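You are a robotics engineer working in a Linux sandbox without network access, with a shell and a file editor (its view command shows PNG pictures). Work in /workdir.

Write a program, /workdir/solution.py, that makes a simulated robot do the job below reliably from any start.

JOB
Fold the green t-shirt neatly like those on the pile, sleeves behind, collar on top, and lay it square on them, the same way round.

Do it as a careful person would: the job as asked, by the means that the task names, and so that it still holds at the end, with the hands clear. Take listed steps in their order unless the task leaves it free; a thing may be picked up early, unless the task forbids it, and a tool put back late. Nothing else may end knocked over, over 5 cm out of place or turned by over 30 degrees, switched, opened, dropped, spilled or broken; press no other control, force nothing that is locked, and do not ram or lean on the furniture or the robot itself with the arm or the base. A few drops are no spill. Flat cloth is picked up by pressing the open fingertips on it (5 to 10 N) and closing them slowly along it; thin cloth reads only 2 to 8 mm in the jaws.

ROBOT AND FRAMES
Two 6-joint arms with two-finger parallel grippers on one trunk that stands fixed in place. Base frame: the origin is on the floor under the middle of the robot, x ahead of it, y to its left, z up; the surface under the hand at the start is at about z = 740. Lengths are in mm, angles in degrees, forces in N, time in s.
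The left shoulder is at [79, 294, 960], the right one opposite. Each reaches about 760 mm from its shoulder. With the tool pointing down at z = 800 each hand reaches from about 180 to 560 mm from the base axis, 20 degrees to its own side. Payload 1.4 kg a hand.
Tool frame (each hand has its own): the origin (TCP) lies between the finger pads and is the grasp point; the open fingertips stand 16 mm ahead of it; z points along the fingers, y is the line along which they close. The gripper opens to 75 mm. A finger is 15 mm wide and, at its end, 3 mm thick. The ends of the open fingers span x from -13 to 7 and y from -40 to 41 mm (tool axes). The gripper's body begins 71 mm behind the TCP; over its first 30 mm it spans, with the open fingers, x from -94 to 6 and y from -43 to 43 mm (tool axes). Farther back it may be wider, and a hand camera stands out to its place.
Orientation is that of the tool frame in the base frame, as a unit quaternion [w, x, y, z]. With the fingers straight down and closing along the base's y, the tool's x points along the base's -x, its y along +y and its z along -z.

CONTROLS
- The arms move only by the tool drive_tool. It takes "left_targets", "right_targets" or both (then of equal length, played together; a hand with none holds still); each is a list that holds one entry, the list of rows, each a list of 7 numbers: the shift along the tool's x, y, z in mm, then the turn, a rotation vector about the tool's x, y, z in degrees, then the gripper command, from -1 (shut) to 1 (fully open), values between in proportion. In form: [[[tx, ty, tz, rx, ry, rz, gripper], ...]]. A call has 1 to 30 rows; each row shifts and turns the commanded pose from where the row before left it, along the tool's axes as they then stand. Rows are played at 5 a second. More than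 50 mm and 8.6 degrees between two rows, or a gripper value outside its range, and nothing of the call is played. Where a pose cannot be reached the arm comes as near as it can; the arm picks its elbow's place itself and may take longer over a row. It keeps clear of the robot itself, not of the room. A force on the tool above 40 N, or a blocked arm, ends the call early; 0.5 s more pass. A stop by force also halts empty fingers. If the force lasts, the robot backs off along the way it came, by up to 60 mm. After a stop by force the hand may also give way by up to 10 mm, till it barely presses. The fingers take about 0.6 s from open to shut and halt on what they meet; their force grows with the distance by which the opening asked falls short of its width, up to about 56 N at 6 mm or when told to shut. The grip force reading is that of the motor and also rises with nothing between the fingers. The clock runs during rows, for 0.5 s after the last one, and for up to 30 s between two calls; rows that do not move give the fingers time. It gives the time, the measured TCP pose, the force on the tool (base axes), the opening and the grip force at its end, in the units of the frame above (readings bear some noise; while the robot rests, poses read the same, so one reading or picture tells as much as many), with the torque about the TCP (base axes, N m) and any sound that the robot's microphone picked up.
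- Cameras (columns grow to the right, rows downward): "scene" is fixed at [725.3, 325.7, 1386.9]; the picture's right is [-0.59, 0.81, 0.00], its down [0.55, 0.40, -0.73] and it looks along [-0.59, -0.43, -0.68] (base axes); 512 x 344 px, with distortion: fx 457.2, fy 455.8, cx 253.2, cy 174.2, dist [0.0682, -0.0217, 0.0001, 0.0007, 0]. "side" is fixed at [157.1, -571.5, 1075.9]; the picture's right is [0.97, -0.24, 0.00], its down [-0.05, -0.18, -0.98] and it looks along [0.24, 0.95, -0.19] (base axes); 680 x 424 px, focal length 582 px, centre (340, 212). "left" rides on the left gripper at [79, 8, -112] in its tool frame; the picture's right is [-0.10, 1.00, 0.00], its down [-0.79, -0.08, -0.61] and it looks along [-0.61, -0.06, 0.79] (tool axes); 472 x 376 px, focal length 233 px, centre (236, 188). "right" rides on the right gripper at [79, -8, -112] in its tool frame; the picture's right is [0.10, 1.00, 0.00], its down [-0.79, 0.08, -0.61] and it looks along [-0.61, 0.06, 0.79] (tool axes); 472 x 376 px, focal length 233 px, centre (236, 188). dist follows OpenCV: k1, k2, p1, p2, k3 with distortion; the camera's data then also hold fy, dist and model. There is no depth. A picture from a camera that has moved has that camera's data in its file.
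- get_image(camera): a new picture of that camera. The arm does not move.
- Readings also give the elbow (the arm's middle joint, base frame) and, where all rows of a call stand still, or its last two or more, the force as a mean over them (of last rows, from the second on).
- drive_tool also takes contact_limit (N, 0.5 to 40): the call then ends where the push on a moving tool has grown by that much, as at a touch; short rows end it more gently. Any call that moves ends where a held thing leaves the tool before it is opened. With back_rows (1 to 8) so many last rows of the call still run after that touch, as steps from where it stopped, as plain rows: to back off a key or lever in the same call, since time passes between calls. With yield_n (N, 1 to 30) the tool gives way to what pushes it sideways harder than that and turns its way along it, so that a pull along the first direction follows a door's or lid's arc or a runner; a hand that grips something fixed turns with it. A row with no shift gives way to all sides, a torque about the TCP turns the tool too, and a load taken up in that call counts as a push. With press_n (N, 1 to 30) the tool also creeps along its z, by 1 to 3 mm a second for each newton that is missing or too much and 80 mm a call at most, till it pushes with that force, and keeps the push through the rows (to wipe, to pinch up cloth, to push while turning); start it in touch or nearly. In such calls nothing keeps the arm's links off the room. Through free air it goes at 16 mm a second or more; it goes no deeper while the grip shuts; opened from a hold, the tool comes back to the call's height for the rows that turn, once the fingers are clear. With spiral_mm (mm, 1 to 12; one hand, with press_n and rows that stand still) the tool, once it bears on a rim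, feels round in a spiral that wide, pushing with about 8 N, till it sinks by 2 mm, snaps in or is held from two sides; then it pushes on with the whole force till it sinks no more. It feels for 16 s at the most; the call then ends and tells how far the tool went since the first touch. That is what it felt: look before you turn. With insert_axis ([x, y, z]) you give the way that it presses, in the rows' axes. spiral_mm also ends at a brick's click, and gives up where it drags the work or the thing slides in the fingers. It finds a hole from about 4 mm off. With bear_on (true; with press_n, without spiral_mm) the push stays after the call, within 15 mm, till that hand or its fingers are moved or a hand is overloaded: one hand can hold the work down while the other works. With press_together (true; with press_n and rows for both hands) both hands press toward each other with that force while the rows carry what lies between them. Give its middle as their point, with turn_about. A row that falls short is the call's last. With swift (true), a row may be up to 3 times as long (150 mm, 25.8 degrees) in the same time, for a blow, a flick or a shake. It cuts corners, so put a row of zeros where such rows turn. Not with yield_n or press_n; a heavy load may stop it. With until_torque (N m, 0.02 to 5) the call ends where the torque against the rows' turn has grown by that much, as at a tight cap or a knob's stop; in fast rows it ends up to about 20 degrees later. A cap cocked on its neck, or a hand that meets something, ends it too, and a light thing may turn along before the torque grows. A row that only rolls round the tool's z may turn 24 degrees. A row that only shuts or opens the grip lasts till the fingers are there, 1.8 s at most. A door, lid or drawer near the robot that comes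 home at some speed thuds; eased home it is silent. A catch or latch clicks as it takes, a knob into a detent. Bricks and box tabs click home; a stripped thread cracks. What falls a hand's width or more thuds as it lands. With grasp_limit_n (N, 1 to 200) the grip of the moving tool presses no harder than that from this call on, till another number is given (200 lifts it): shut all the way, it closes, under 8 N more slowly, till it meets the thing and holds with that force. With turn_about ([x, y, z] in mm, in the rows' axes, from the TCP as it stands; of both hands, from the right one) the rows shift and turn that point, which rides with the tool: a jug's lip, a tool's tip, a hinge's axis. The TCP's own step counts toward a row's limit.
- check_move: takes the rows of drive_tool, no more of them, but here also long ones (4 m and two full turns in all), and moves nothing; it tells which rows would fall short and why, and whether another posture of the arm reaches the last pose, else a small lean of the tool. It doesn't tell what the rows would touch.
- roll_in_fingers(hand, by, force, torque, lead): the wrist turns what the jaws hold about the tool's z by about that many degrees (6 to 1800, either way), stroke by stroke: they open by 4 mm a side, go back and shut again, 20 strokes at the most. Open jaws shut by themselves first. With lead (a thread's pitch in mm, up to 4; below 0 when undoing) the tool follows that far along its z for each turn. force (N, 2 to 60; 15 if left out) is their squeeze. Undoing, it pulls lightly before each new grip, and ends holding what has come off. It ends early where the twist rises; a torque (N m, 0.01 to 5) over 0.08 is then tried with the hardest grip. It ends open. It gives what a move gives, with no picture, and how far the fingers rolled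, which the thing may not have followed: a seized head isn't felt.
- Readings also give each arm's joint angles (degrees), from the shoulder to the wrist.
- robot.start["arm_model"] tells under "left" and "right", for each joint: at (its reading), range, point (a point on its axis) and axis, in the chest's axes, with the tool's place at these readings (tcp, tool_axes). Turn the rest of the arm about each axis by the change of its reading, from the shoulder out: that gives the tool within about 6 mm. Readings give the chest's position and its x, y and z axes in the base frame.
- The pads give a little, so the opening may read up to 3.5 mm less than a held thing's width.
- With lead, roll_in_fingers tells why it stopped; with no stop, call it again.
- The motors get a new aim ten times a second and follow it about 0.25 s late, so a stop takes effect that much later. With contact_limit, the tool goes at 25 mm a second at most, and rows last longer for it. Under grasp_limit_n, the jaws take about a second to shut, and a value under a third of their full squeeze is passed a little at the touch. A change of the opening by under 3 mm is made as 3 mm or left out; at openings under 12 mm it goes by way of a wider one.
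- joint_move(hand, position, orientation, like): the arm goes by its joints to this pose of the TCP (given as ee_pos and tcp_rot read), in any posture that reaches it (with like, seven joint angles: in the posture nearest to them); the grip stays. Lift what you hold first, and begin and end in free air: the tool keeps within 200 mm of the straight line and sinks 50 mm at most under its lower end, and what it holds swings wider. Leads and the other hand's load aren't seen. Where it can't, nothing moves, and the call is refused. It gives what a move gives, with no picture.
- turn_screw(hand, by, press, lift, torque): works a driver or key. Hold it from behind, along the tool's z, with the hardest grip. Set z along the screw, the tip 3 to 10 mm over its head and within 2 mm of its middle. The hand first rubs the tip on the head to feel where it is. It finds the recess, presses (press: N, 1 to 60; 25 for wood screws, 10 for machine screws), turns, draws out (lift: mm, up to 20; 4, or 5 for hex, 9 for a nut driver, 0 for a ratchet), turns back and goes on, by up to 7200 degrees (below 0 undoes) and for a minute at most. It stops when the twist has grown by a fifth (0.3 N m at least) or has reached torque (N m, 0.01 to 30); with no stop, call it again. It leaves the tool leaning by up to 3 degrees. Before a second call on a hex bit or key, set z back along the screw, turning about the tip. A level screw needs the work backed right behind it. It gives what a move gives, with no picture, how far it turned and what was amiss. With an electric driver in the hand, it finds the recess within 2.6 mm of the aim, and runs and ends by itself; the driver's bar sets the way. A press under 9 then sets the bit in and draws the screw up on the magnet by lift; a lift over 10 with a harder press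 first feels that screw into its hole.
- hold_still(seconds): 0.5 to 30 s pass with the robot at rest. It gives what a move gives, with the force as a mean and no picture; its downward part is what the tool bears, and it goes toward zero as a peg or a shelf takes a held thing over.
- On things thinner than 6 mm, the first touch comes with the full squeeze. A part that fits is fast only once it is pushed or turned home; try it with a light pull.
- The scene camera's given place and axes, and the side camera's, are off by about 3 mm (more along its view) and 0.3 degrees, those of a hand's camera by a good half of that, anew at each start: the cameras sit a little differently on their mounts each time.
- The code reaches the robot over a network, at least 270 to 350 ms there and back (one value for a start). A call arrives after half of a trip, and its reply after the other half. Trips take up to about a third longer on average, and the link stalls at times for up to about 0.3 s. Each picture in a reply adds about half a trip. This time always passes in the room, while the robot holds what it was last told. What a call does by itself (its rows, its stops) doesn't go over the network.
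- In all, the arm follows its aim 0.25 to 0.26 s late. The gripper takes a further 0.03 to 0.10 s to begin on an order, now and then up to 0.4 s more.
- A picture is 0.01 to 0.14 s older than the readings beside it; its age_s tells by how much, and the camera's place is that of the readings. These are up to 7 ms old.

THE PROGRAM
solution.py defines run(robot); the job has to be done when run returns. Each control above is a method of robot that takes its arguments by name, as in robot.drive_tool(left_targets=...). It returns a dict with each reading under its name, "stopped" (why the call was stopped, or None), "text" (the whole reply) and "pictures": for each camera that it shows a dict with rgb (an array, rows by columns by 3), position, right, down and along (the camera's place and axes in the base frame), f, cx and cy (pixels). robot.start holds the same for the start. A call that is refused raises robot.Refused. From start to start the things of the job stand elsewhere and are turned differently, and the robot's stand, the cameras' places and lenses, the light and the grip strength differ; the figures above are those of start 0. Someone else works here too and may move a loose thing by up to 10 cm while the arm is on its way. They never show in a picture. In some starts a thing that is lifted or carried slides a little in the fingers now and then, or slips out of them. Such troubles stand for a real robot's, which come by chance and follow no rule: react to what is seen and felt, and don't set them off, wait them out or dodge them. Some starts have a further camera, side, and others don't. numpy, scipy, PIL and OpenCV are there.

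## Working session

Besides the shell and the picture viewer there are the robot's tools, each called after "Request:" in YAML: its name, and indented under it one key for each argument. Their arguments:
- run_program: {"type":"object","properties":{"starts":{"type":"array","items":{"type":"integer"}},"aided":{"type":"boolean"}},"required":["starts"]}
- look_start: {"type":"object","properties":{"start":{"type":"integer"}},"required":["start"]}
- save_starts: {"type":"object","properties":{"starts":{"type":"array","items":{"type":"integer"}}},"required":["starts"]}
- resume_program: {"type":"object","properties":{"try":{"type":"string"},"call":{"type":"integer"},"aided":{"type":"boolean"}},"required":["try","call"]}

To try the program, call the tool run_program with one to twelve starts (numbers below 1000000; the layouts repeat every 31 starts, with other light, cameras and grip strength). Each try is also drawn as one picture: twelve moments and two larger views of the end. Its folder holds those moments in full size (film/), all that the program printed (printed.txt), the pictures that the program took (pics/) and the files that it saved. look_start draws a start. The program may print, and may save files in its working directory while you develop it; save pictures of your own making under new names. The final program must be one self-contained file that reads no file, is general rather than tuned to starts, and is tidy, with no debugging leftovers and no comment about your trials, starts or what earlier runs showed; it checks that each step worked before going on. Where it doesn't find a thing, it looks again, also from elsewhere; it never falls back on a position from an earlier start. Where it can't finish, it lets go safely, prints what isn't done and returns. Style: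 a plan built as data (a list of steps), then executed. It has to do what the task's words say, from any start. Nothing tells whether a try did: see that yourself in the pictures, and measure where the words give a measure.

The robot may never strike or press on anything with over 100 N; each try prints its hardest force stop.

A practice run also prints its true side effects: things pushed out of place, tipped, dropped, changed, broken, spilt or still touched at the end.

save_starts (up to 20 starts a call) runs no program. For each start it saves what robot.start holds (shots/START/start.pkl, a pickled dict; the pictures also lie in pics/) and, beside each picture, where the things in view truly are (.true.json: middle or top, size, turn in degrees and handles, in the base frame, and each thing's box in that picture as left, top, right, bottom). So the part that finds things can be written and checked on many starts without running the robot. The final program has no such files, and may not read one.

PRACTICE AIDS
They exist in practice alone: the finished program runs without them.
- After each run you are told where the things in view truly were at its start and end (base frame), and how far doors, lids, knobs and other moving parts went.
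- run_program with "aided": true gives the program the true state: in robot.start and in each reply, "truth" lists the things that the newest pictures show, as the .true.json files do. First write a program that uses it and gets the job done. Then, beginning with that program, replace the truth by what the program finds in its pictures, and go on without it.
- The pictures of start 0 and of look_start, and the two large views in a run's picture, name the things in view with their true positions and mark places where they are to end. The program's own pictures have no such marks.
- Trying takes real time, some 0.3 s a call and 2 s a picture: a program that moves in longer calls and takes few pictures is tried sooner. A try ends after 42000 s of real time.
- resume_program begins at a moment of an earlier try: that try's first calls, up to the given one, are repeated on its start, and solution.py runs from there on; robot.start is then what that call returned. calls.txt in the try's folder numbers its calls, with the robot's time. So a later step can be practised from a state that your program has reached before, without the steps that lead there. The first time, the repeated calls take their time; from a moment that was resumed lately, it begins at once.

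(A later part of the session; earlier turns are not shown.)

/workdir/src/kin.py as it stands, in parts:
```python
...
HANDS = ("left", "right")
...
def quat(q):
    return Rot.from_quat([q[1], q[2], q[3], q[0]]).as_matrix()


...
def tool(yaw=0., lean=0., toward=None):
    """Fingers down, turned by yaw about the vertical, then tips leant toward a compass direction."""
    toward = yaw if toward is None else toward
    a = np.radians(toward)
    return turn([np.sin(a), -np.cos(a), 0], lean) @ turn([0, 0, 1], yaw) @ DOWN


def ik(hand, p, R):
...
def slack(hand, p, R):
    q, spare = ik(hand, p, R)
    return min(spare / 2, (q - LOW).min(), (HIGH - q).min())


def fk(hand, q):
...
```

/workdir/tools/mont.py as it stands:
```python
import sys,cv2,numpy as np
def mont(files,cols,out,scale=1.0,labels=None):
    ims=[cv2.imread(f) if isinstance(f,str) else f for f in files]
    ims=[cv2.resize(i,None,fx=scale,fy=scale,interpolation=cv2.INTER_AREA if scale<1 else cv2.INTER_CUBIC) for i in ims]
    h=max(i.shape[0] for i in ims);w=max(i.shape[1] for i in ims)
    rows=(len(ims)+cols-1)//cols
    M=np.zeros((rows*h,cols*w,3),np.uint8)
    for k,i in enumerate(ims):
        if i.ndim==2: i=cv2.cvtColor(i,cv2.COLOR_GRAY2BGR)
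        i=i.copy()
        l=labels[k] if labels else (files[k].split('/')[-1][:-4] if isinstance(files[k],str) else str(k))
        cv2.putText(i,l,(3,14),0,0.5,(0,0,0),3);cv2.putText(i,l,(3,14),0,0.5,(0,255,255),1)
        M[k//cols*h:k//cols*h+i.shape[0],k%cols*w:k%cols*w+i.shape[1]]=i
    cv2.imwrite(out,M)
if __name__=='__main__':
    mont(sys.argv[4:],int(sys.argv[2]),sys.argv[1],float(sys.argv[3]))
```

```bash
cd /workdir; cat > src/dev0.py <<'E'

class Bot:
    def __init__(s, robot):
        s.robot = robot; s.r = robot.start
        s.cmd = {h: s.read(h) for h in HANDS}; s.grip = {h: 1. for h in HANDS}
    def read(s, h):
        return np.array(s.r[h + '_ee_pos']), quat(s.r[h + '_tcp_rot'])
    def play(s, paths, **kw):
        n = max(len(p) for p in paths.values())
        for k in range(0, n, 30):
            a = {}
            for h, path in paths.items():
                path = list(path) + [path[-1]] * (n - len(path))
                p0, R0 = s.cmd[h]; rows = []
                for p, R, g in path[k:k + 30]:
                    rows.append([*map(float, R0.T @ (p - p0)), *map(float, Rot.from_matrix(R0.T @ R).as_rotvec(degrees=True)), float(g)]); p0, R0 = p, R
                s.cmd[h] = (p0, R0); s.grip[h] = g; a[h + '_targets'] = [rows]
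            t = time.time(); s.r = s.robot.drive_tool(**a, **kw)
            print('rows', len(rows), 'real %.1f' % (time.time() - t), 'clock', s.r['clock'], s.r['stopped'], [l for l in s.r['text'].split('\n') if not l.startswith(('left_', 'right_', 'chest', 'clock')) and 'joints allow' not in l])
            for h in paths:
                p, R = s.read(h)
                print('  ', h, s.cmd[h][0], 'err', p - s.cmd[h][0], Rot.from_matrix(R @ s.cmd[h][1].T).as_rotvec(degrees=True), 'F', s.r[h + '_ft_force'], 'gap', s.r[h + '_finger_gap'], s.r[h + '_finger_force'])
            if s.r['stopped']:
                for h in paths: s.cmd[h] = s.read(h)
                break
    def joints(s, **Q):
        paths = {}
        for h, q1 in Q.items():
            q0 = ik(h, *s.cmd[h])[0]; q1 = np.array(q1, float)
            for n in range(1, 200):
                P = [fk(h, q0 + (q1 - q0) * i / n) for i in range(n + 1)]
                if all(np.linalg.norm(a[0] - b[0]) < 48 and Rot.from_matrix(a[1].T @ b[1]).magnitude() < np.radians(8.4) for a, b in zip(P, P[1:])): break
            paths[h] = [(*x, s.grip[h]) for x in P[1:]]
        s.play(paths)
    def go(s, step=45, **T):
        kw = {k: T.pop(k) for k in list(T) if k not in HANDS}
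        n = 1
        for h, t in T.items():
            n = max(n, int(np.linalg.norm(np.array(t[0]) - s.cmd[h][0]) / step) + 1, int(np.degrees(Rot.from_matrix(s.cmd[h][1].T @ t[1]).magnitude()) / 8.3) + 1)
        paths = {}
        for h, t in T.items():
            p0, R0 = s.cmd[h]; rv = Rot.from_matrix(R0.T @ t[1]).as_rotvec(); g = t[2] if len(t) > 2 else s.grip[h]
            paths[h] = [(p0 + (np.array(t[0], float) - p0) * i / n, R0 @ Rot.from_rotvec(rv * i / n).as_matrix(), g) for i in range(1, n + 1)]
            m = min(slack(h, p, R) for p, R, g in paths[h])
            if m < 0: print('!! slack', h, m, t[0])
        s.play(paths, **kw)
    def pic(s, *cams):
        return [s.robot.get_image(camera=c) for c in cams]
np.set_printoptions(precision=1,suppress=True,linewidth=200)
E
cat src/kin.py src/dev0.py > solution.py; cat >> solution.py <<'E'
def run(robot):
    b=Bot(robot)
    b.joints(left=[0,0,80,80,90,0],right=[0,0,80,80,90,0]); b.pic('left','right','scene')
    for i in range(4):
        for d in (30,-30):
            b.go(**{h:(b.cmd[h][0]+[d,0,0],b.cmd[h][1]) for h in HANDS})
    for q in ([0,0,80,84,90,90],[0,0,80,84,70,90],[0,0,80,84,110,90],[20,10,70,84,74,110],[0,0,80,84,90,0],[25,-20,105,84,90,25],[25,0,70,84,90,25],[0,0,80,84,100,-90],[0,0,80,84,70,-90]):
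        b.joints(left=q,right=q); r=b.pic('left','right','scene')
    print(r[0].keys(), r[0].get('truth'))
    b.joints(left=[0,0,80,84,90,0],right=[0,0,80,84,90,0])
    for x,y in ((330,50),(430,50),(400,170)):
        b.go(left=([x,y,930],tool(-30,0)));b.pic('left')
E
```

```text
(no output)
```

Request:
run_program:
  starts: [0]
  aided: true

```text
start 0: the program ran to its end; ended at 54 s after 55 calls; force stops 0; side effects: none; picture: runs/005_start0/film.png
truly, at the start (base frame, mm): green t-shirt middle [424.0, 78.0, 761.0], its own corners (two of the hem, then the upper outer ends) [[334.0, 193.0, 741.0], [448.0, 83.0, 745.0], [302.0, 122.0, 744.0], [417.0, 260.0, 741.0]], the middle of its top edge [537.0, 116.0, 741.0], 24% lying open
truly, at the end (base frame, mm): green t-shirt middle [424.0, 78.0, 761.0], its own corners (two of the hem, then the upper outer ends) [[334.0, 193.0, 741.0], [448.0, 83.0, 745.0], [302.0, 122.0, 744.0], [417.0, 260.0, 741.0]], the middle of its top edge [537.0, 116.0, 741.0], 24% lying open; folded green t-shirt middle [508.0, -434.0, 769.0], turned -84.0 degrees; folded green t-shirt middle [511.0, -424.0, 749.0], turned -86.0 degrees
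1.0, 0.0, 0.2] gap 75.0 0.0
rows 4 real 1.2 clock 31.7 None []
   left [ 211.   209.1 1045.7] err [ 4.3 -0.6  1.8] [-0.6 -0.4 -0.2] F [3.6, 1.2, 3.5] gap 75.0 0.0
   right [ 211.  -209.1 1045.7] err [ 1.6 -0.5  1.8] [0.3 0.2 0.1] F [3.6, -1.3, 3.8] gap 75.0 0.0
rows 4 real 1.2 clock 34.7 None []
   left [ 323.3  156.7 1130.7] err [-1.9  3.7 -1.2] [0.2 0.3 0. ] F [-4.5, 2.7, -7.0] gap 75.0 0.0
   right [ 323.3 -156.7 1130.7] err [-2.9 -2.6 -0.8] [0.2 0.2 0.2] F [-3.5, -1.8, -6.6] gap 75.0 0.0
rows 12 real 2.2 clock 39.4 None []
   left [ 374.3  372.2 1104.4] err [-0.5 -2.2  3.6] [-0.5 -0.6 -0.1] F [0.4, -1.1, 3.3] gap 75.0 0.1
   right [ 374.3 -372.2 1104.4] err [1.8 2.2 2.7] [ 0.5 -0.7 -0.1] F [3.4, -0.4, 3.7] gap 75.0 0.1
rows 4 real 1.1 clock 42.4 None []
   left [ 378.5  284.5 1089.8] err [0.5 0.7 3.2] [ 0.6 -0.8  0.2] F [2.0, 1.5, 2.2] gap 75.0 0.0
   right [ 378.5 -284.5 1089.8] err [ 0.9 -1.6  1.5] [-0.7 -0.1 -0.1] F [1.7, -1.1, 3.8] gap 75.0 0.0
dict_keys(['stopped', 'text', 'taken', 'truth', 'pictures']) [{'name': 'green t-shirt', 'centre': [424.0, 78.0, 761.0], 'corners': [[355.0, -146.0, 750.0], [509.0, -30.0, 753.0], [542.0, 249.0, 741.0], [332.0, 219.0, 746.0]], 'top_z': 818.0, 'own_corners': [[334.0, 193.0, 741.0], [448.0, 83.0, 745.0], [302.0, 122.0, 744.0], [417.0, 260.0, 741.0]], 'lies_open': 0.24, 'neck': [537.0, 116.0, 741.0]}, {'name': 'folded green t-shirt', 'centre': [508.0, -434.0, 769.0], 'size': [286.0, 372.0, 20.0], 'yaw': -84.0, 'tilt': 0, 'foot_top_z': [760.0, 779.0]}, {'name': 'folded green t-shirt', 'centre': [511.0, -424.0, 749.0], 'size': [286.0, 372.0, 20.0], 'yaw': -86.0, 'tilt': 0, 'foot_top_z': [736.0, 762.0]}]
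rows 11 real 2.2 clock 47.0 None []
   left [ 334.8  300.  1082.5] err [-1.2 -1.6  1.4] [-0.2  0.  -0.7] F [2.1, -0.2, 2.7] gap 75.0 0.1
   right [ 334.8 -300.  1082.5] err [0.9 1.8 0.3] [ 0.7 -0.1  0.7] F [2.0, -0.3, 3.4] gap 75.0 0.0
rows 7 real 1.6 clock 49.4 None []
   left [330.  50. 930.] err [-2.2  4.7  1.9] [0.3 0.2 0.1] F [-3.9, 4.6, -2.7] gap 75.0 0.1
!! slack left -8.80204846676736 [430, 50, 930]
rows 3 real 1.0 clock 51.2 None ['left hand out of reach, approached as far as the arm can: row 3 (row 3: joint 4 at its end (1 is at the shoulder); short by 12.0 mm and 0.0 degrees)']
   left [430.  50. 930.] err [-13.8  -1.    6.2] [-0.5 -1.   0.1] F [-10.2, 6.9, -3.0] gap 75.0 0.1
rows 3 real 0.8 clock 53.1 None []
   left [400. 170. 930.] err [-13.7   0.3  -4.5] [0.5 0.4 0.3] F [6.9, -2.7, 1.5] gap 75.0 0.1
```

```bash
cd /workdir; head -42 runs/005_start0/printed.txt; python3 tools/mont.py v/a.png 5 0.8 $(ls runs/005_start0/pics/*{left,right}.png | sort | tail -n +5)
```

```text
rows 6 real 1.3 clock 1.9 None []
   left [ 351.7  300.  1084.8] err [ 1.5  0.  -4.8] [-0.   0.8  0.2] F [0.0, -0.4, -2.3] gap 75.0 0.1
   right [ 351.7 -300.  1084.8] err [ 0.1  0.8 -5.3] [-0.2  1.4 -0.2] F [3.4, 0.5, 1.5] gap 75.0 0.1
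rows 1 real 0.8 clock 4.4 None []
   left [ 381.7  300.  1084.8] err [-2.6  1.  -0.2] [ 0.1 -0.   0.2] F [-5.2, -1.4, -5.0] gap 75.0 0.1
   right [ 381.7 -300.  1084.8] err [-2.2 -0.4 -0.9] [-0.2 -0.2 -0.2] F [-4.8, 0.7, -6.3] gap 75.0 0.1
rows 1 real 0.7 clock 5.4 None []
   left [ 351.7  300.  1084.8] err [2.5 0.5 0.5] [ 0.1 -0.   0.2] F [4.0, -1.4, 4.9] gap 75.0 0.0
   right [ 351.7 -300.  1084.8] err [ 2.6 -0.4 -0.6] [-0.2 -0.  -0.2] F [3.2, 0.8, 4.1] gap 75.0 0.0
rows 1 real 0.7 clock 6.4 None []
   left [ 381.7  300.  1084.8] err [-2.5 -0.2 -1.5] [0.1 0.4 0. ] F [-5.1, 0.5, -4.0] gap 75.0 0.1
   right [ 381.7 -300.  1084.8] err [-1.1 -0.5 -0.4] [-0.3 -0.3 -0.2] F [-5.8, 0.2, -6.5] gap 75.0 0.0
rows 1 real 0.7 clock 7.5 None []
   left [ 351.7  300.  1084.8] err [3.1 0.  0. ] [ 0.1 -0.   0.1] F [5.3, -0.3, 4.5] gap 75.0 0.1
   right [ 351.7 -300.  1084.8] err [ 2.9 -0.6  0.6] [-0.3 -0.3 -0.2] F [5.1, 1.0, 4.9] gap 75.0 0.1
rows 1 real 0.7 clock 8.6 None []
   left [ 381.7  300.  1084.8] err [-2.9  0.3 -1.5] [0.1 0.3 0. ] F [-5.5, 0.9, -7.8] gap 75.0 0.1
   right [ 381.7 -300.  1084.8] err [-1.3 -0.6  0. ] [-0.3 -0.3 -0.2] F [-6.1, 0.3, -5.6] gap 75.0 0.1
rows 1 real 0.8 clock 9.6 None []
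   left [ 351.7  300.  1084.8] err [3.2 0.  0.4] [ 0.1 -0.   0.1] F [4.6, 0.4, 5.0] gap 75.0 0.1
   right [ 351.7 -300.  1084.8] err [ 2.9 -0.1  0.3] [-0.2 -0.  -0. ] F [4.8, 0.6, 4.6] gap 75.0 0.0
rows 1 real 0.6 clock 10.6 None []
   left [ 381.7  300.  1084.8] err [-2.9  0.2 -1. ] [0.1 0.3 0.1] F [-5.9, -0.4, -6.8] gap 75.0 0.1
   right [ 381.7 -300.  1084.8] err [-1.2 -0.6 -0.6] [-0.3 -0.1 -0.1] F [-5.2, 0.5, -5.3] gap 75.0 0.1
rows 1 real 0.6 clock 11.6 None []
   left [ 351.7  300.  1084.8] err [ 2.2 -0.5 -0.4] [0.1 0.1 0.1] F [4.4, 0.2, 4.9] gap 75.0 0.0
   right [ 351.7 -300.  1084.8] err [ 3.8  0.  -0.1] [-0.2 -0.  -0. ] F [4.5, 1.1, 5.3] gap 75.0 0.0
rows 11 real 1.9 clock 14.6 None []
   left [ 377.1  256.  1094.6] err [ 2.2 -0.2 -0.7] [ 0.1 -0.3 -0.8] F [0.8, -0.1, 0.8] gap 75.0 0.0
   right [ 377.1 -256.  1094.6] err [ 3.4  1.2 -0. ] [-0.1 -0.2  0.4] F [2.2, -0.2, 1.5] gap 75.0 0.0
rows 3 real 1.0 clock 17.4 None []
   left [ 370.2  201.8 1118.7] err [ 1.8  0.8 -1.6] [ 0.4 -0.   0.1] F [-2.3, -0.1, -2.3] gap 75.0 0.1
   right [ 370.2 -201.8 1118.7] err [ 3.  -0.4 -1.4] [-0.7 -0.  -0.1] F [0.8, -0.8, -0.2] gap 75.0 0.0
rows 5 real 1.2 clock 20.7 None []
   left [ 378.5  315.5 1089.8] err [-0.6 -2.6 -0.4] [-0.6  0.4 -0.3] F [1.1, -0.3, 1.9] gap 75.0 0.1
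   right [ 378.5 -315.5 1089.8] err [ 2.1  1.7 -0.6] [ 0.4 -0.   0.1] F [3.9, 0.6, 3.8] gap 75.0 0.0
rows 5 real 1.2 clock 24.0 None []
   left [ 380.8   92.2 1111.9] err [-1.   4.1 -0.5] [ 0.5 -0.1  0.2] F [-7.5, 2.9, -6.8] gap 75.0 0.0
   right [ 380.8  -92.2 1111.9] err [ 0.4 -3.2 -0.4] [-0.6 -0.3 -0.2] F [-4.9, -2.2, -5.7] gap 75.0 0.1
rows 12 real 2.1 clock 28.6 None []
   left [ 334.8  300.  1082.5] err [ 1.4 -1.8 -0. ] [-0.5  0.3  0. ] F [-2.5, -2.3, -3.7] gap 75.0 0.0
   right [ 334.8 -300.  1082.5] err [ 1.9  2.1 -0.9] [ 0.8  0.1 -0. ] F [1.0, 0.0, 0.2] gap 75.0 0.0
```

View /workdir/v/a.png

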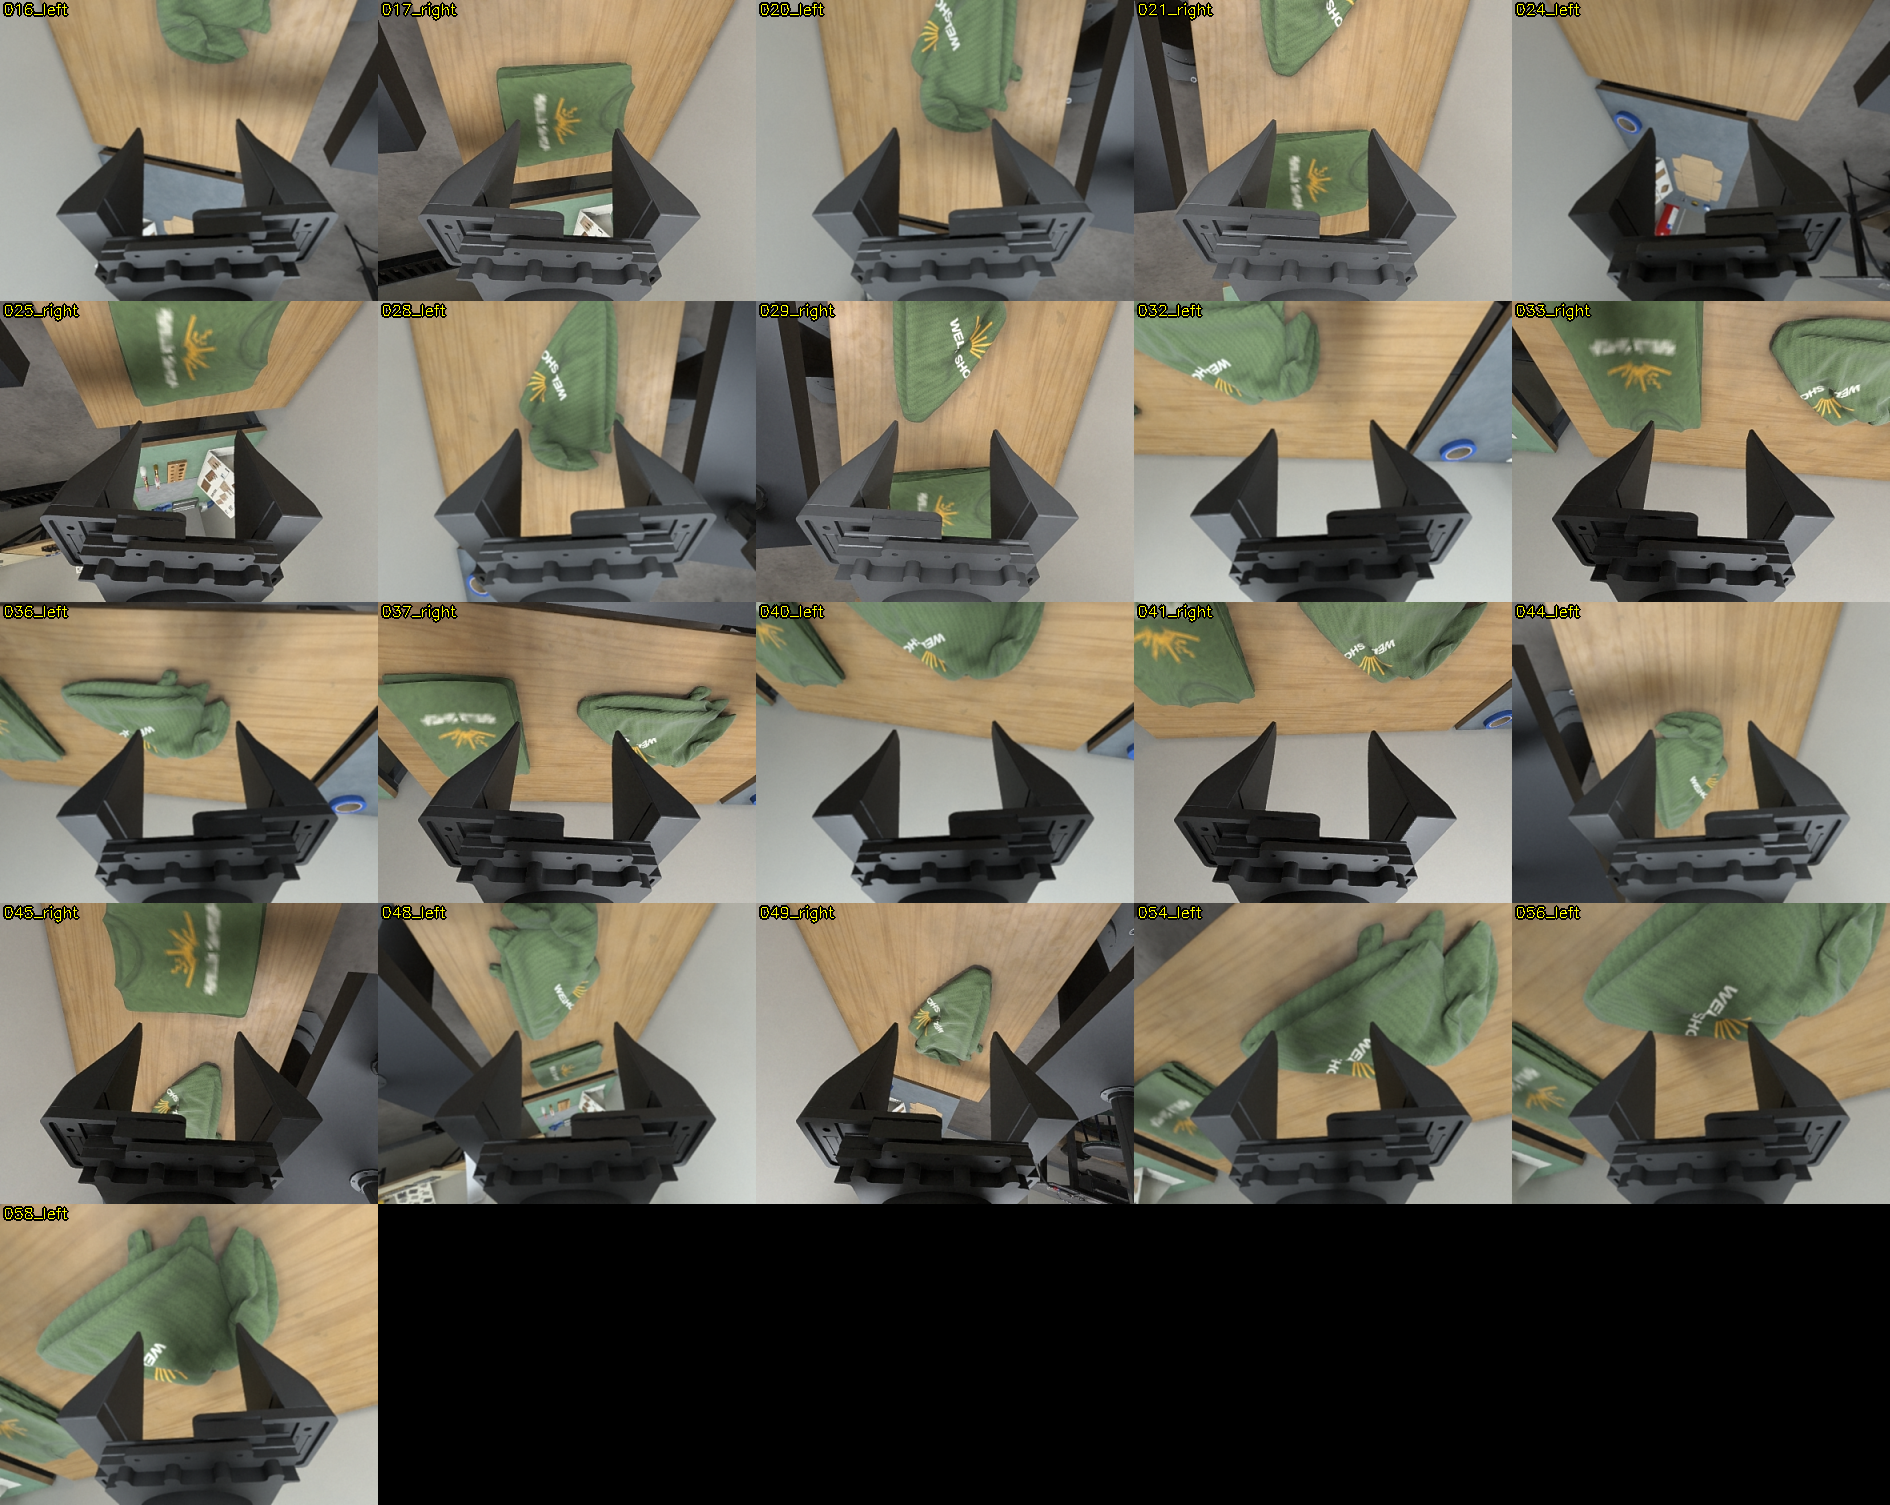

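```bash
cd /workdir; cat > tools/pics.py <<'E'
import json,glob,cv2,numpy as np,os
def load(f):
    p=json.load(open(f[:-4]+'.json'))
    for k in ('position','right','down','along','dist'):
        if k in p: p[k]=np.array(p[k],float)
    p['rgb']=cv2.imread(f)[...,::-1].copy();p['name']=os.path.basename(f)[:-4]
    return p
def proj(p,P):
    d=np.asarray(P,float)-p['position'];z=d@p['along'];z=np.where(z>1,z,np.nan);x=d@p['right']/z;y=d@p['down']/z
    if 'dist' in p:
        k1,k2,p1,p2,k3=p['dist'];r=x*x+y*y;k=1+k1*r+k2*r*r+k3*r**3;k=np.where(r<1.5,k,np.nan)
        x,y=x*k+2*p1*x*y+p2*(r+2*x*x),y*k+p1*(r+2*y*y)+2*p2*x*y
    return np.stack([p['f']*x+p['cx'],p.get('fy',p['f'])*y+p['cy']],-1)
def ortho(p,z=740,res=2.,x0=900,x1=50,y0=750,y1=-900):
    X,Y=np.meshgrid(np.arange(x0,x1,-res),np.arange(y0,y1,-res),indexing='ij')
    uv=np.nan_to_num(proj(p,np.stack([X,Y,X*0+z],-1)),nan=-9).astype(np.float32)
    return cv2.remap(p['rgb'],uv[...,0],uv[...,1],cv2.INTER_LINEAR)[...,::-1].copy()
def grid(im,res=2.,x0=900,y0=750):
    for x in range(0,1000,100):
        for y in range(-900,800,100):
            cv2.drawMarker(im,(int((y0-y)/res),int((x0-x)/res)),(0,0,255) if y==0 else (255,0,0),0,5)
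    return im
E
python3 -c "
import sys;sys.path.insert(0,'tools')
from pics import *;from mont import mont
fs=['runs/005_start0/pics/'+n+'.png' for n in '018_scene 016_left 020_left 028_left 044_left 036_left 017_right 021_right 025_right 029_right 045_right 037_right'.split()]
mont([grid(ortho(load(f))) for f in fs],3,'v/a.png',0.8,[f[-13:] for f in fs])
"
```

```text
(no output)
```

View /workdir/v/a.png

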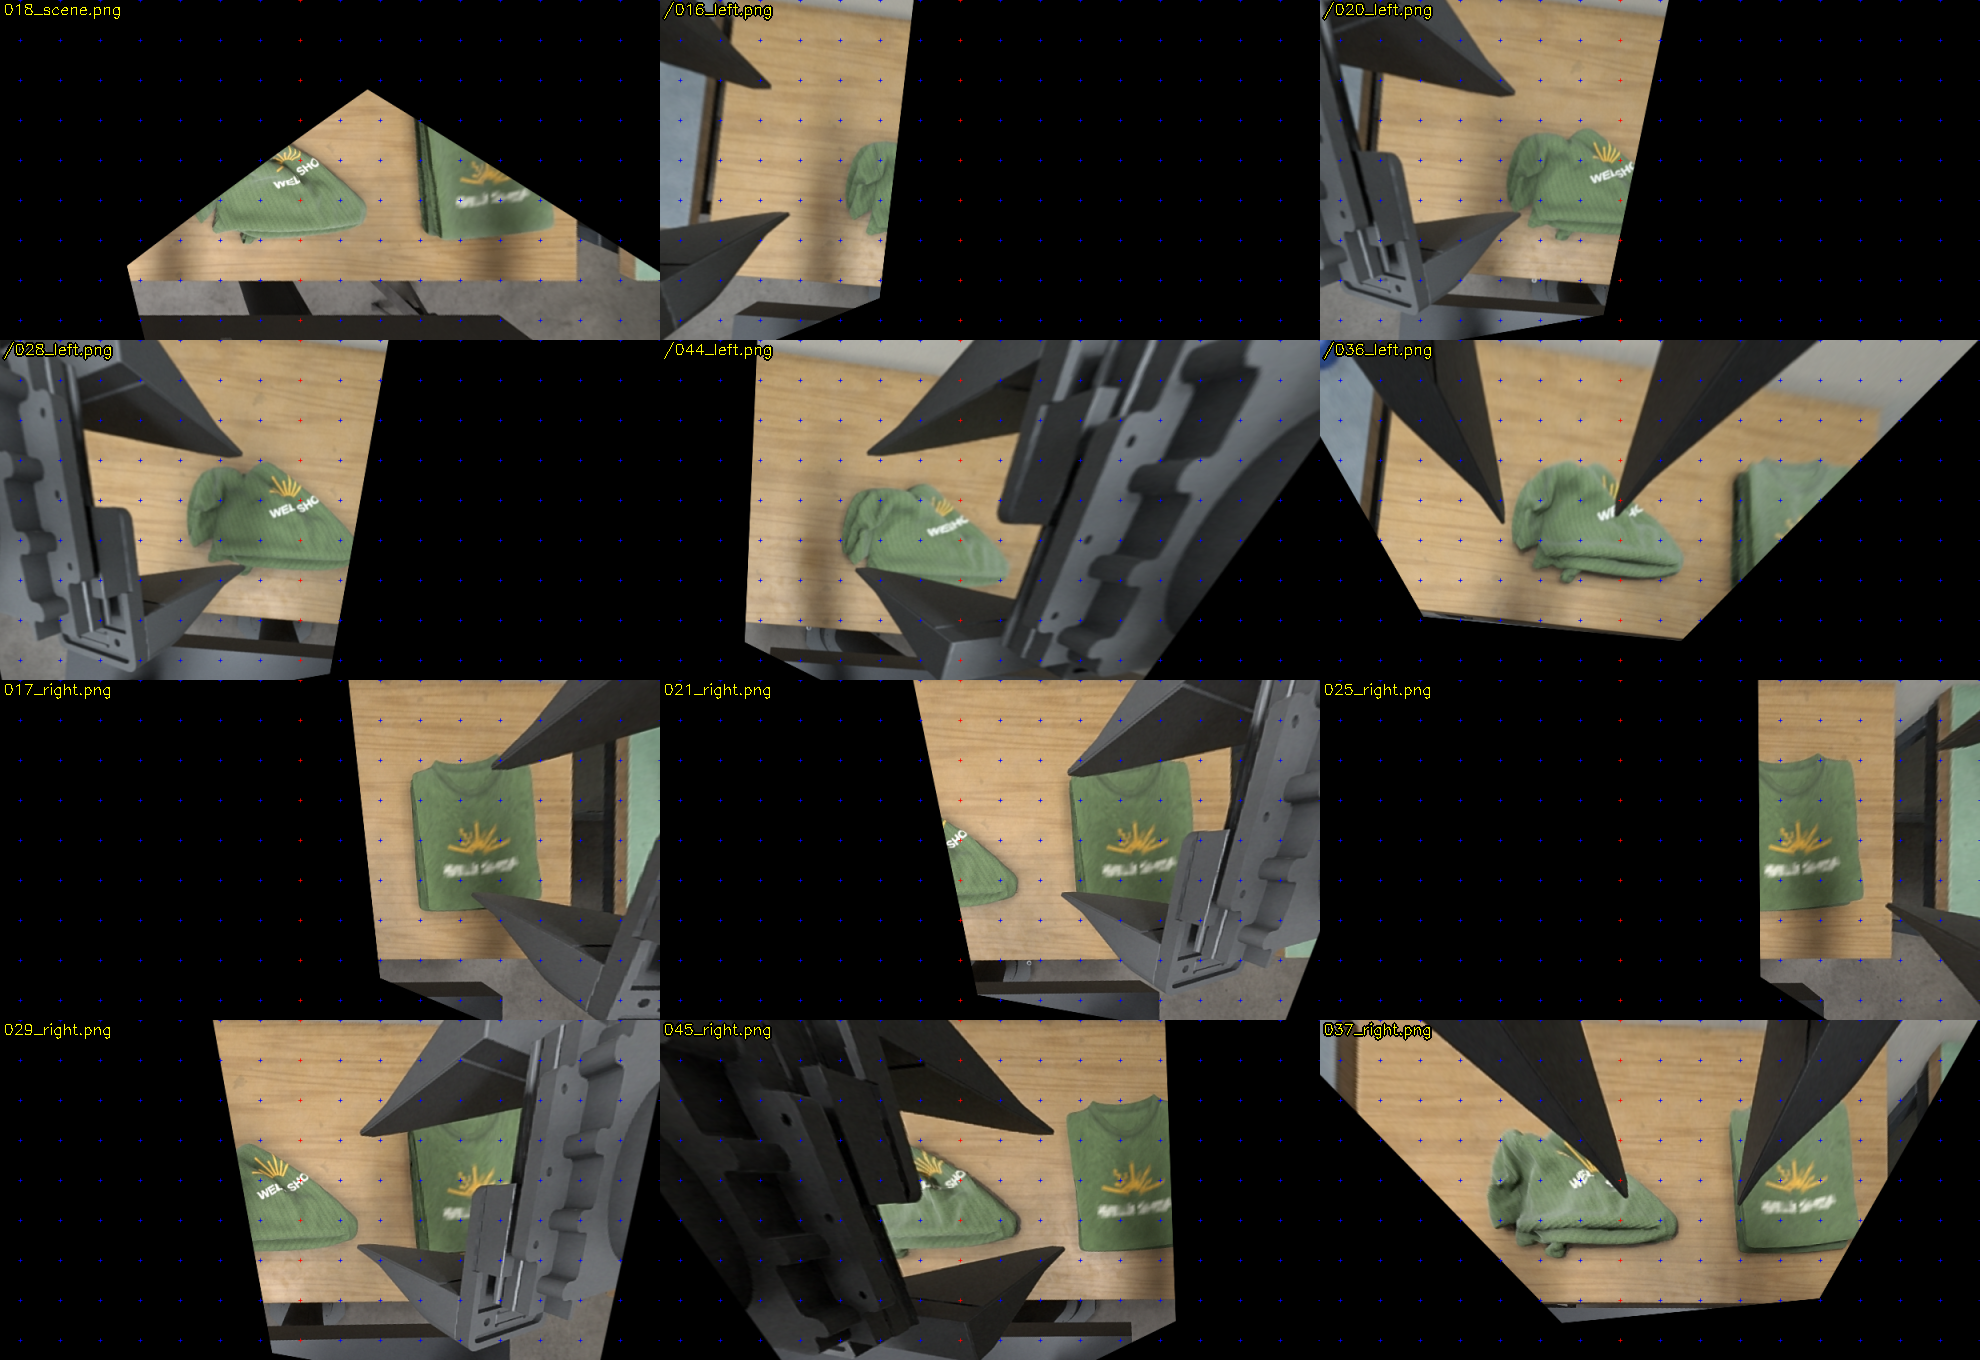

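```bash
cd /workdir; cat > src/dev1.py <<'E'

def pinch(b, T, force=6, open_=1., z=740):
    b.go(**{h: ([*p[:2], 830], R, open_) for h, (p, R) in T.items()})
    b.go(step=25, **{h: ([*p[:2], z + 26], R, open_) for h, (p, R) in T.items()})
    b.play({h: [(*b.cmd[h], open_)] * 6 for h in T}, press_n=force)
    for h in T: b.cmd[h] = b.read(h)
    b.pic(*T)
    b.play({h: [(*b.cmd[h], g) for g in np.linspace(open_, -1, 9)[1:]] + [(*b.cmd[h], -1)] for h in T}, press_n=force)
    for h in T: b.cmd[h] = b.read(h)
    b.pic(*T)
def truth(b):
    r = b.robot.get_image(camera='scene')
    for t in r.get('truth', []):
        if t['name'] == 'green t-shirt': print('TRUTH', t['own_corners'], t['neck'], t['lies_open'], t['top_z']); return t
E
cat src/kin.py src/dev0.py src/dev1.py > solution.py; cat >> solution.py <<'E'
def run(robot):
    b=Bot(robot)
    b.joints(right=[0,0,80,84,70,-90])
    pinch(b,{'left':([415,265],tool(0,0))})
    b.go(left=([415,300,900],tool(0,10)));truth(b);b.pic('side','left','right')
    b.go(left=([415,300,1150],tool(0,45)));truth(b);b.pic('side','left','right')
    b.go(left=([400,250,1430],tool(0,85)));truth(b);b.pic('side','left','right')
E
```

```text
(no output)
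```

Request:
run_program:
  starts: [0]
  aided: true

```text
start 0: the program ran to its end; ended at 25 s after 22 calls; force stops 0; side effects: shop tee is still touched; picture: runs/006_start0/film.png
truly, at the start (base frame, mm): green t-shirt middle [424.0, 78.0, 761.0], its own corners (two of the hem, then the upper outer ends) [[334.0, 193.0, 741.0], [448.0, 83.0, 745.0], [302.0, 122.0, 744.0], [417.0, 260.0, 741.0]], the middle of its top edge [537.0, 116.0, 741.0], 24% lying open
truly, at the end (base frame, mm): green t-shirt middle [419.0, 230.0, 1061.0], its own corners (two of the hem, then the upper outer ends) [[331.0, 296.0, 926.0], [389.0, 213.0, 745.0], [480.0, 256.0, 789.0], [405.0, 240.0, 1375.0]], the middle of its top edge [456.0, 295.0, 1104.0], 9% lying open; folded green t-shirt middle [508.0, -434.0, 769.0], turned -84.0 degrees; folded green t-shirt middle [511.0, -424.0, 749.0], turned -86.0 degrees
rows 13 real 2.3 clock 3.3 None []
   right [ 378.5 -284.5 1089.8] err [ 1.2  0.4 -5.1] [-0.3  0.8 -0.2] F [0.2, 1.9, -3.1] gap 75.0 0.1
rows 4 real 1.1 clock 5.0 None []
   left [415. 265. 830.] err [-4.1 -1.8  2.5] [-0.2 -0.  -0. ] F [-1.9, -0.6, 0.6] gap 75.0 0.1
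rows 3 real 4.4 clock 6.4 None []
   left [415. 265. 766.] err [ 4.3 -2.   5.9] [-0.3 -0.8  0. ] F [0.2, -1.4, 3.7] gap 75.0 0.1
rows 6 real 19.5 clock 8.4 None []
   left [415. 265. 766.] err [ 3.5 -1.7 -9.1] [-0.3 -0.8  0.1] F [-1.7, -0.8, 4.7] gap 75.0 0.0
rows 9 real 50.3 clock 12.7 None []
   left [418.5 263.3 756.9] err [ 1.1 -6.6 -0.8] [-2.1 -0.2 -0.1] F [-0.5, -1.7, 9.4] gap 5.9 55.8
rows 4 real 26.3 clock 14.8 None []
   left [415. 300. 900.] err [ -6.   -2.4 -26. ] [1.2 2.4 0.3] F [-1.0, -0.2, -5.1] gap 5.9 55.7
TRUTH [[333.0, 199.0, 741.0], [448.0, 89.0, 745.0], [301.0, 125.0, 744.0], [414.0, 296.0, 866.0]] [536.0, 117.0, 741.0] 0.23 898.0
rows 6 real 29.7 clock 18.7 None []
   left [ 415.  300. 1150.] err [  2.4  -6.4 -28.2] [1.6 3.1 0.3] F [-1.3, 0.3, -6.2] gap 5.9 55.7
TRUTH [[293.0, 255.0, 741.0], [437.0, 207.0, 746.0], [290.0, 168.0, 745.0], [423.0, 293.0, 1122.0]] [461.0, 335.0, 837.0] 0.15 1157.0
!! slack left -13.263264067665546 [400, 250, 1430]
rows 7 real 34.2 clock 22.8 None ["left hand out of reach, approached as far as the arm can: row 7 (row 7: the arm can't take that pose from this posture; short by 39.0 mm and 5.0 degrees)"]
   left [ 400.  250. 1430.] err [  4.6  -7.  -62.5] [2.2 7.8 0.8] F [1.1, 1.4, 0.3] gap 5.9 56.3
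TRUTH [[294.0, 234.0, 931.0], [416.0, 181.0, 745.0], [432.0, 262.0, 789.0], [405.0, 240.0, 1376.0]] [457.0, 284.0, 1104.0] 0.09 1411.0
```

```bash
cd /workdir; python3 tools/mont.py v/a.png 4 0.9 $(ls runs/006_start0/pics/*.png | sort | tail -n +5) runs/006_start0/film/{09,11}*
```

```text
(no output)
```

View /workdir/v/a.png

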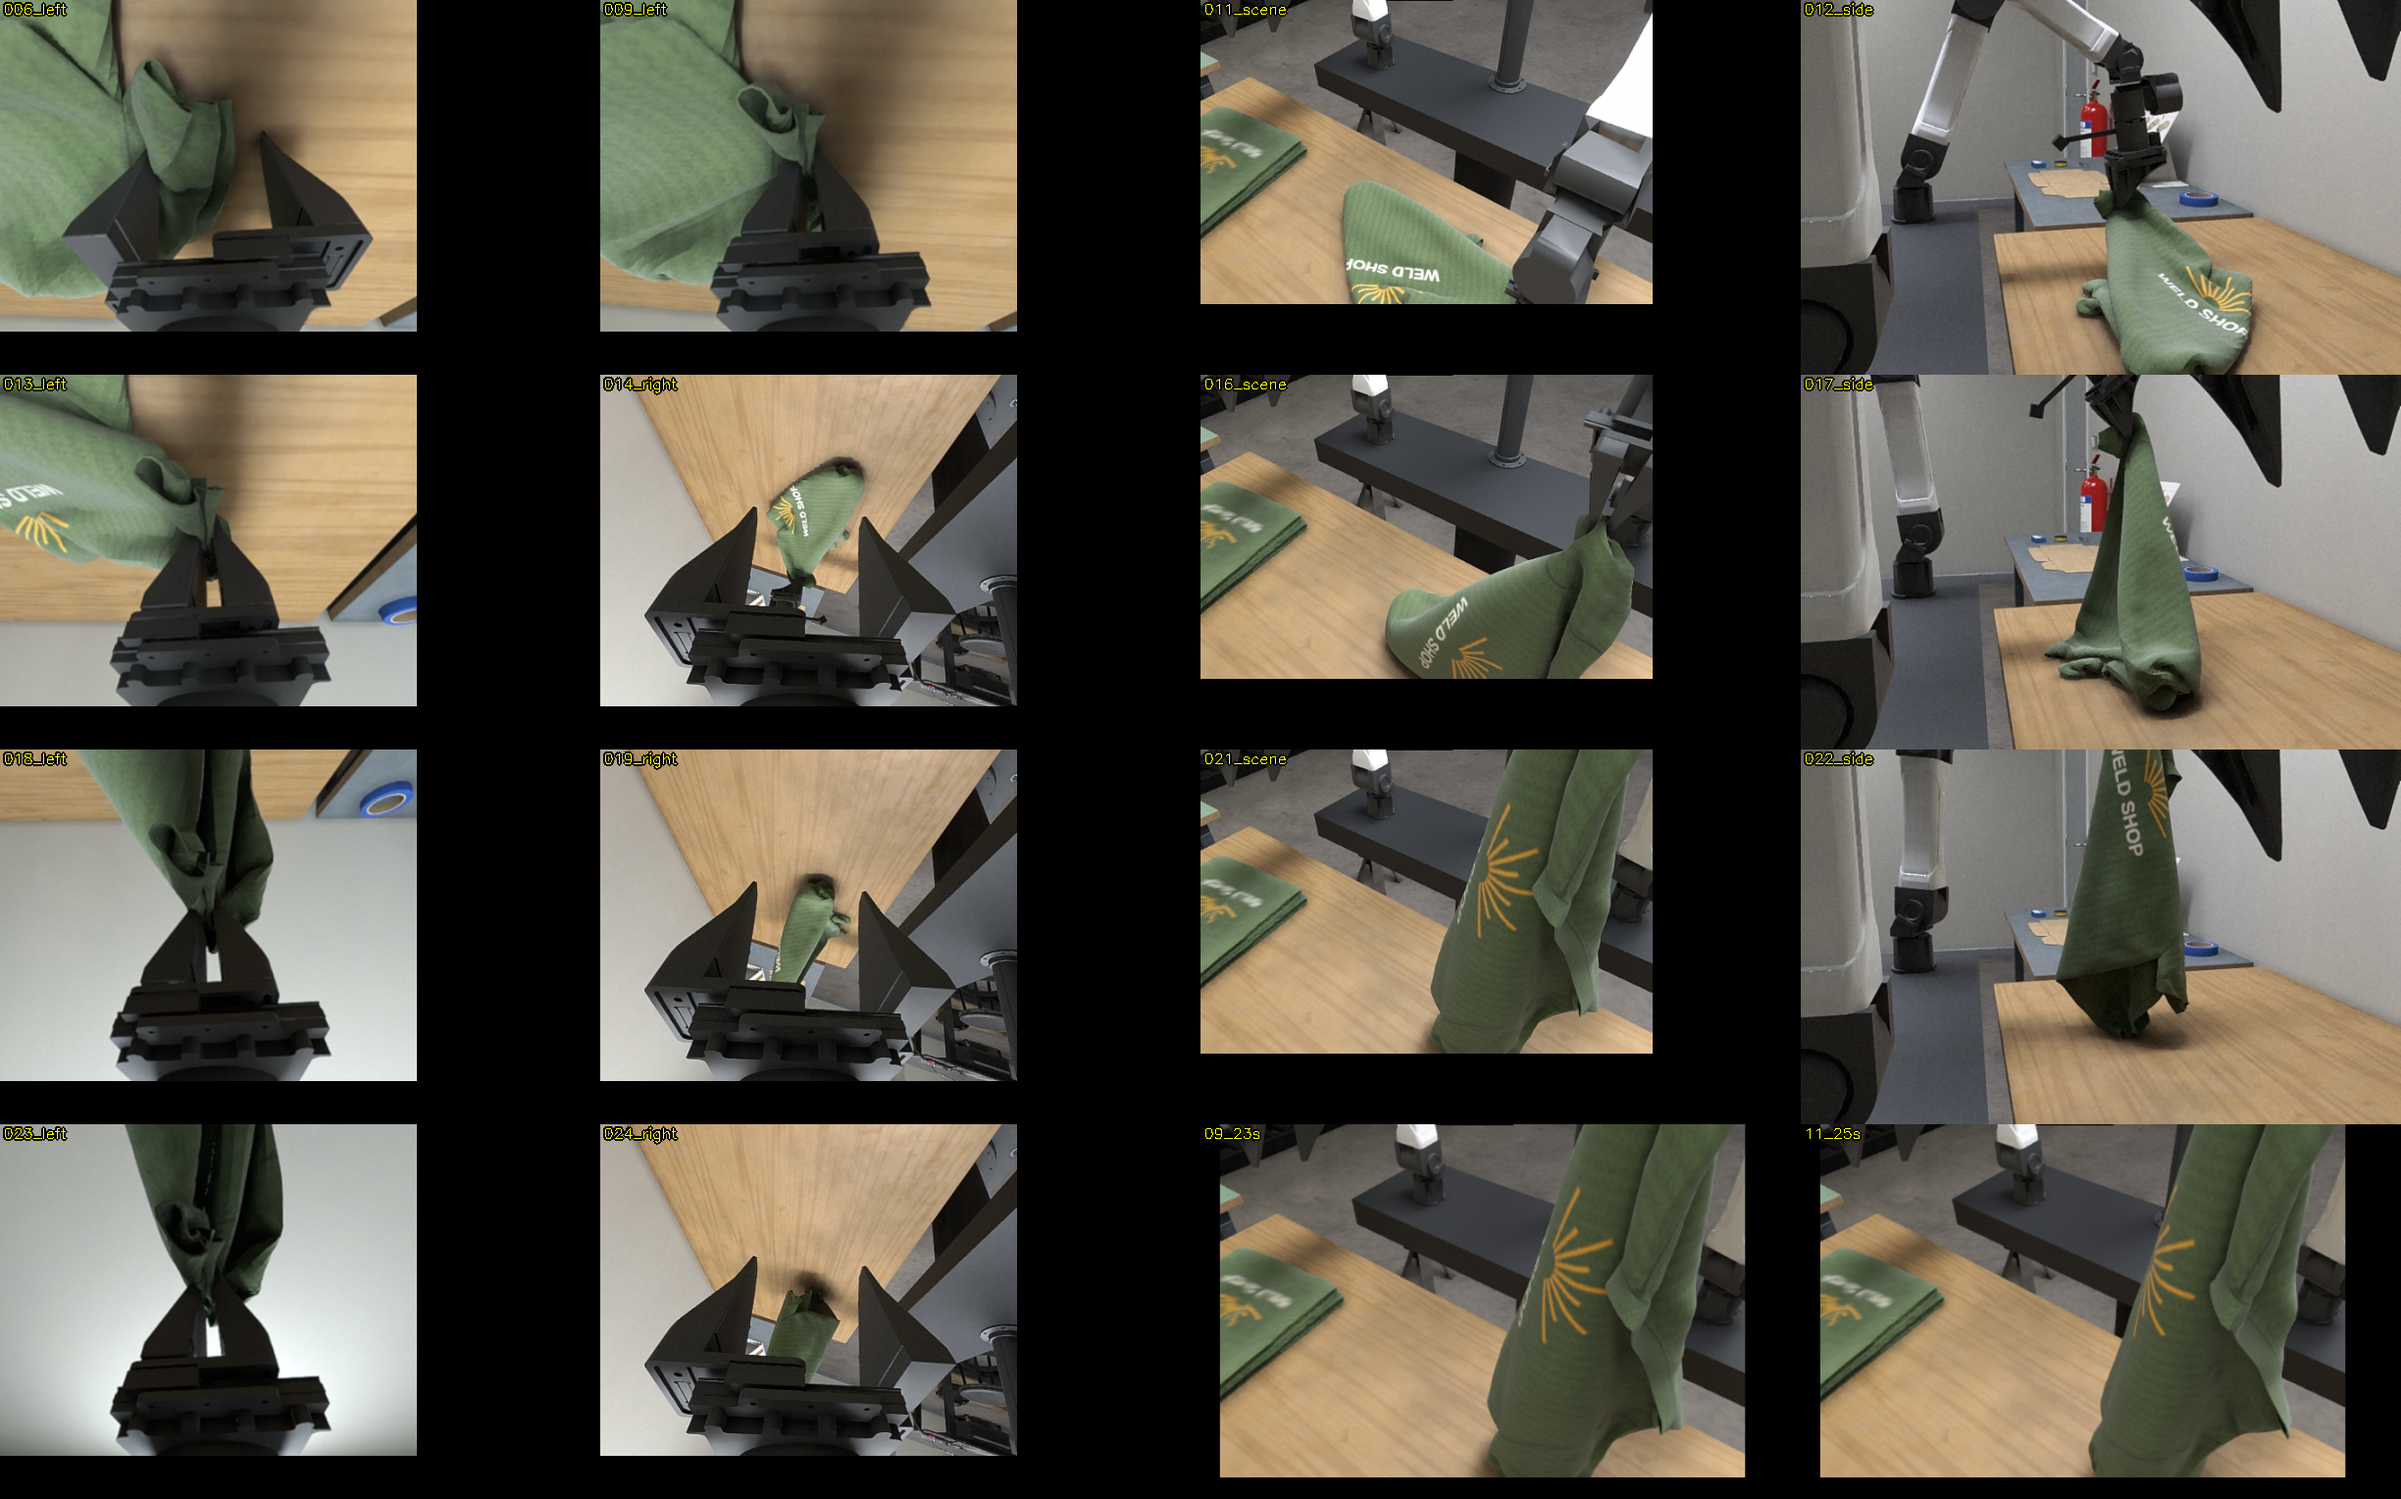

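```bash
cd /workdir
cat src/kin.py src/dev0.py > solution.py; cat >> solution.py <<'E'
import json
def run(robot):
    b=Bot(robot);log=[]
    Q=[[0,0,80,80,90,0],[0,-25,112,84,90,0],[30,-25,112,84,90,25],[0,0,80,84,90,90],[0,0,80,84,70,90],[20,10,70,84,74,110],[0,10,70,84,105,100],
       [-20,10,70,84,90,60],[0,15,90,70,90,30],[10,40,80,50,90,-20],[10,55,55,45,90,0],[0,0,80,84,100,-90],[0,0,80,84,120,-90],[25,10,70,84,105,-110],[0,20,60,84,75,-90],[0,0,80,84,70,-90],
       [-20,-10,115,70,90,-45],[0,0,80,84,90,90],[0,0,80,84,70,90],[0,0,80,80,90,0],[30,20,110,45,90,30],[30,20,110,45,65,80],[0,20,110,45,115,-80]]
    for q in Q:
        b.joints(left=q,right=q);b.pic('left','right')
        log.append({k:v for k,v in b.r.items() if k not in('pictures','text')}|{'cmd':q})
    b.joints(left=Q[0],right=Q[0]);b.pic('scene','side')
    json.dump(log,open('log.json','w'))
E
python3 -c "
exec(open('solution.py').read().split('import json')[0])
Q=eval(open('solution.py').read().split('Q=')[-1].split('    for q in Q')[0])
for q in Q: print(q,fk('left',np.array(q,float))[0])
"
```

```text
[0, 0, 80, 80, 90, 0] [ 351.7  300.  1084.8]
[0, -25, 112, 84, 90, 0] [ 204.1  300.  1027.8]
[30, -25, 112, 84, 90, 25] [ 179.   209.8 1028.4]
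[0, 0, 80, 84, 90, 90] [ 377.1  256.  1094.6]
[0, 0, 80, 84, 70, 90] [ 370.2  201.8 1118.7]
[20, 10, 70, 84, 74, 110] [ 380.8   92.2 1111.9]
[0, 10, 70, 84, 105, 100] [ 431.8  301.2 1087.4]
[-20, 10, 70, 84, 90, 60] [ 394.2  381.1 1084.6]
[0, 15, 90, 70, 90, 30] [383.5 278.  966.8]
[10, 40, 80, 50, 90, -20] [488.9 239.7 847.9]
[10, 55, 55, 45, 90, 0] [600.3 204.7 847.6]
[0, 0, 80, 84, 100, -90] [ 374.3  372.2 1104.4]
[0, 0, 80, 84, 120, -90] [ 364.9  421.3 1137.2]
[25, 10, 70, 84, 105, -110] [ 433.   217.6 1110.5]
[0, 20, 60, 84, 75, -90] [ 469.   299.5 1073.2]
[0, 0, 80, 84, 70, -90] [ 378.5  284.5 1089.8]
[-20, -10, 115, 70, 90, -45] [252.6 403.2 972.4]
[0, 0, 80, 84, 90, 90] [ 377.1  256.  1094.6]
[0, 0, 80, 84, 70, 90] [ 370.2  201.8 1118.7]
[0, 0, 80, 80, 90, 0] [ 351.7  300.  1084.8]
[30, 20, 110, 45, 90, 30] [325.7 121.2 853.9]
[30, 20, 110, 45, 65, 80] [305.7  31.7 890.3]
[0, 20, 110, 45, 115, -80] [406.9 409.6 890.3]
```

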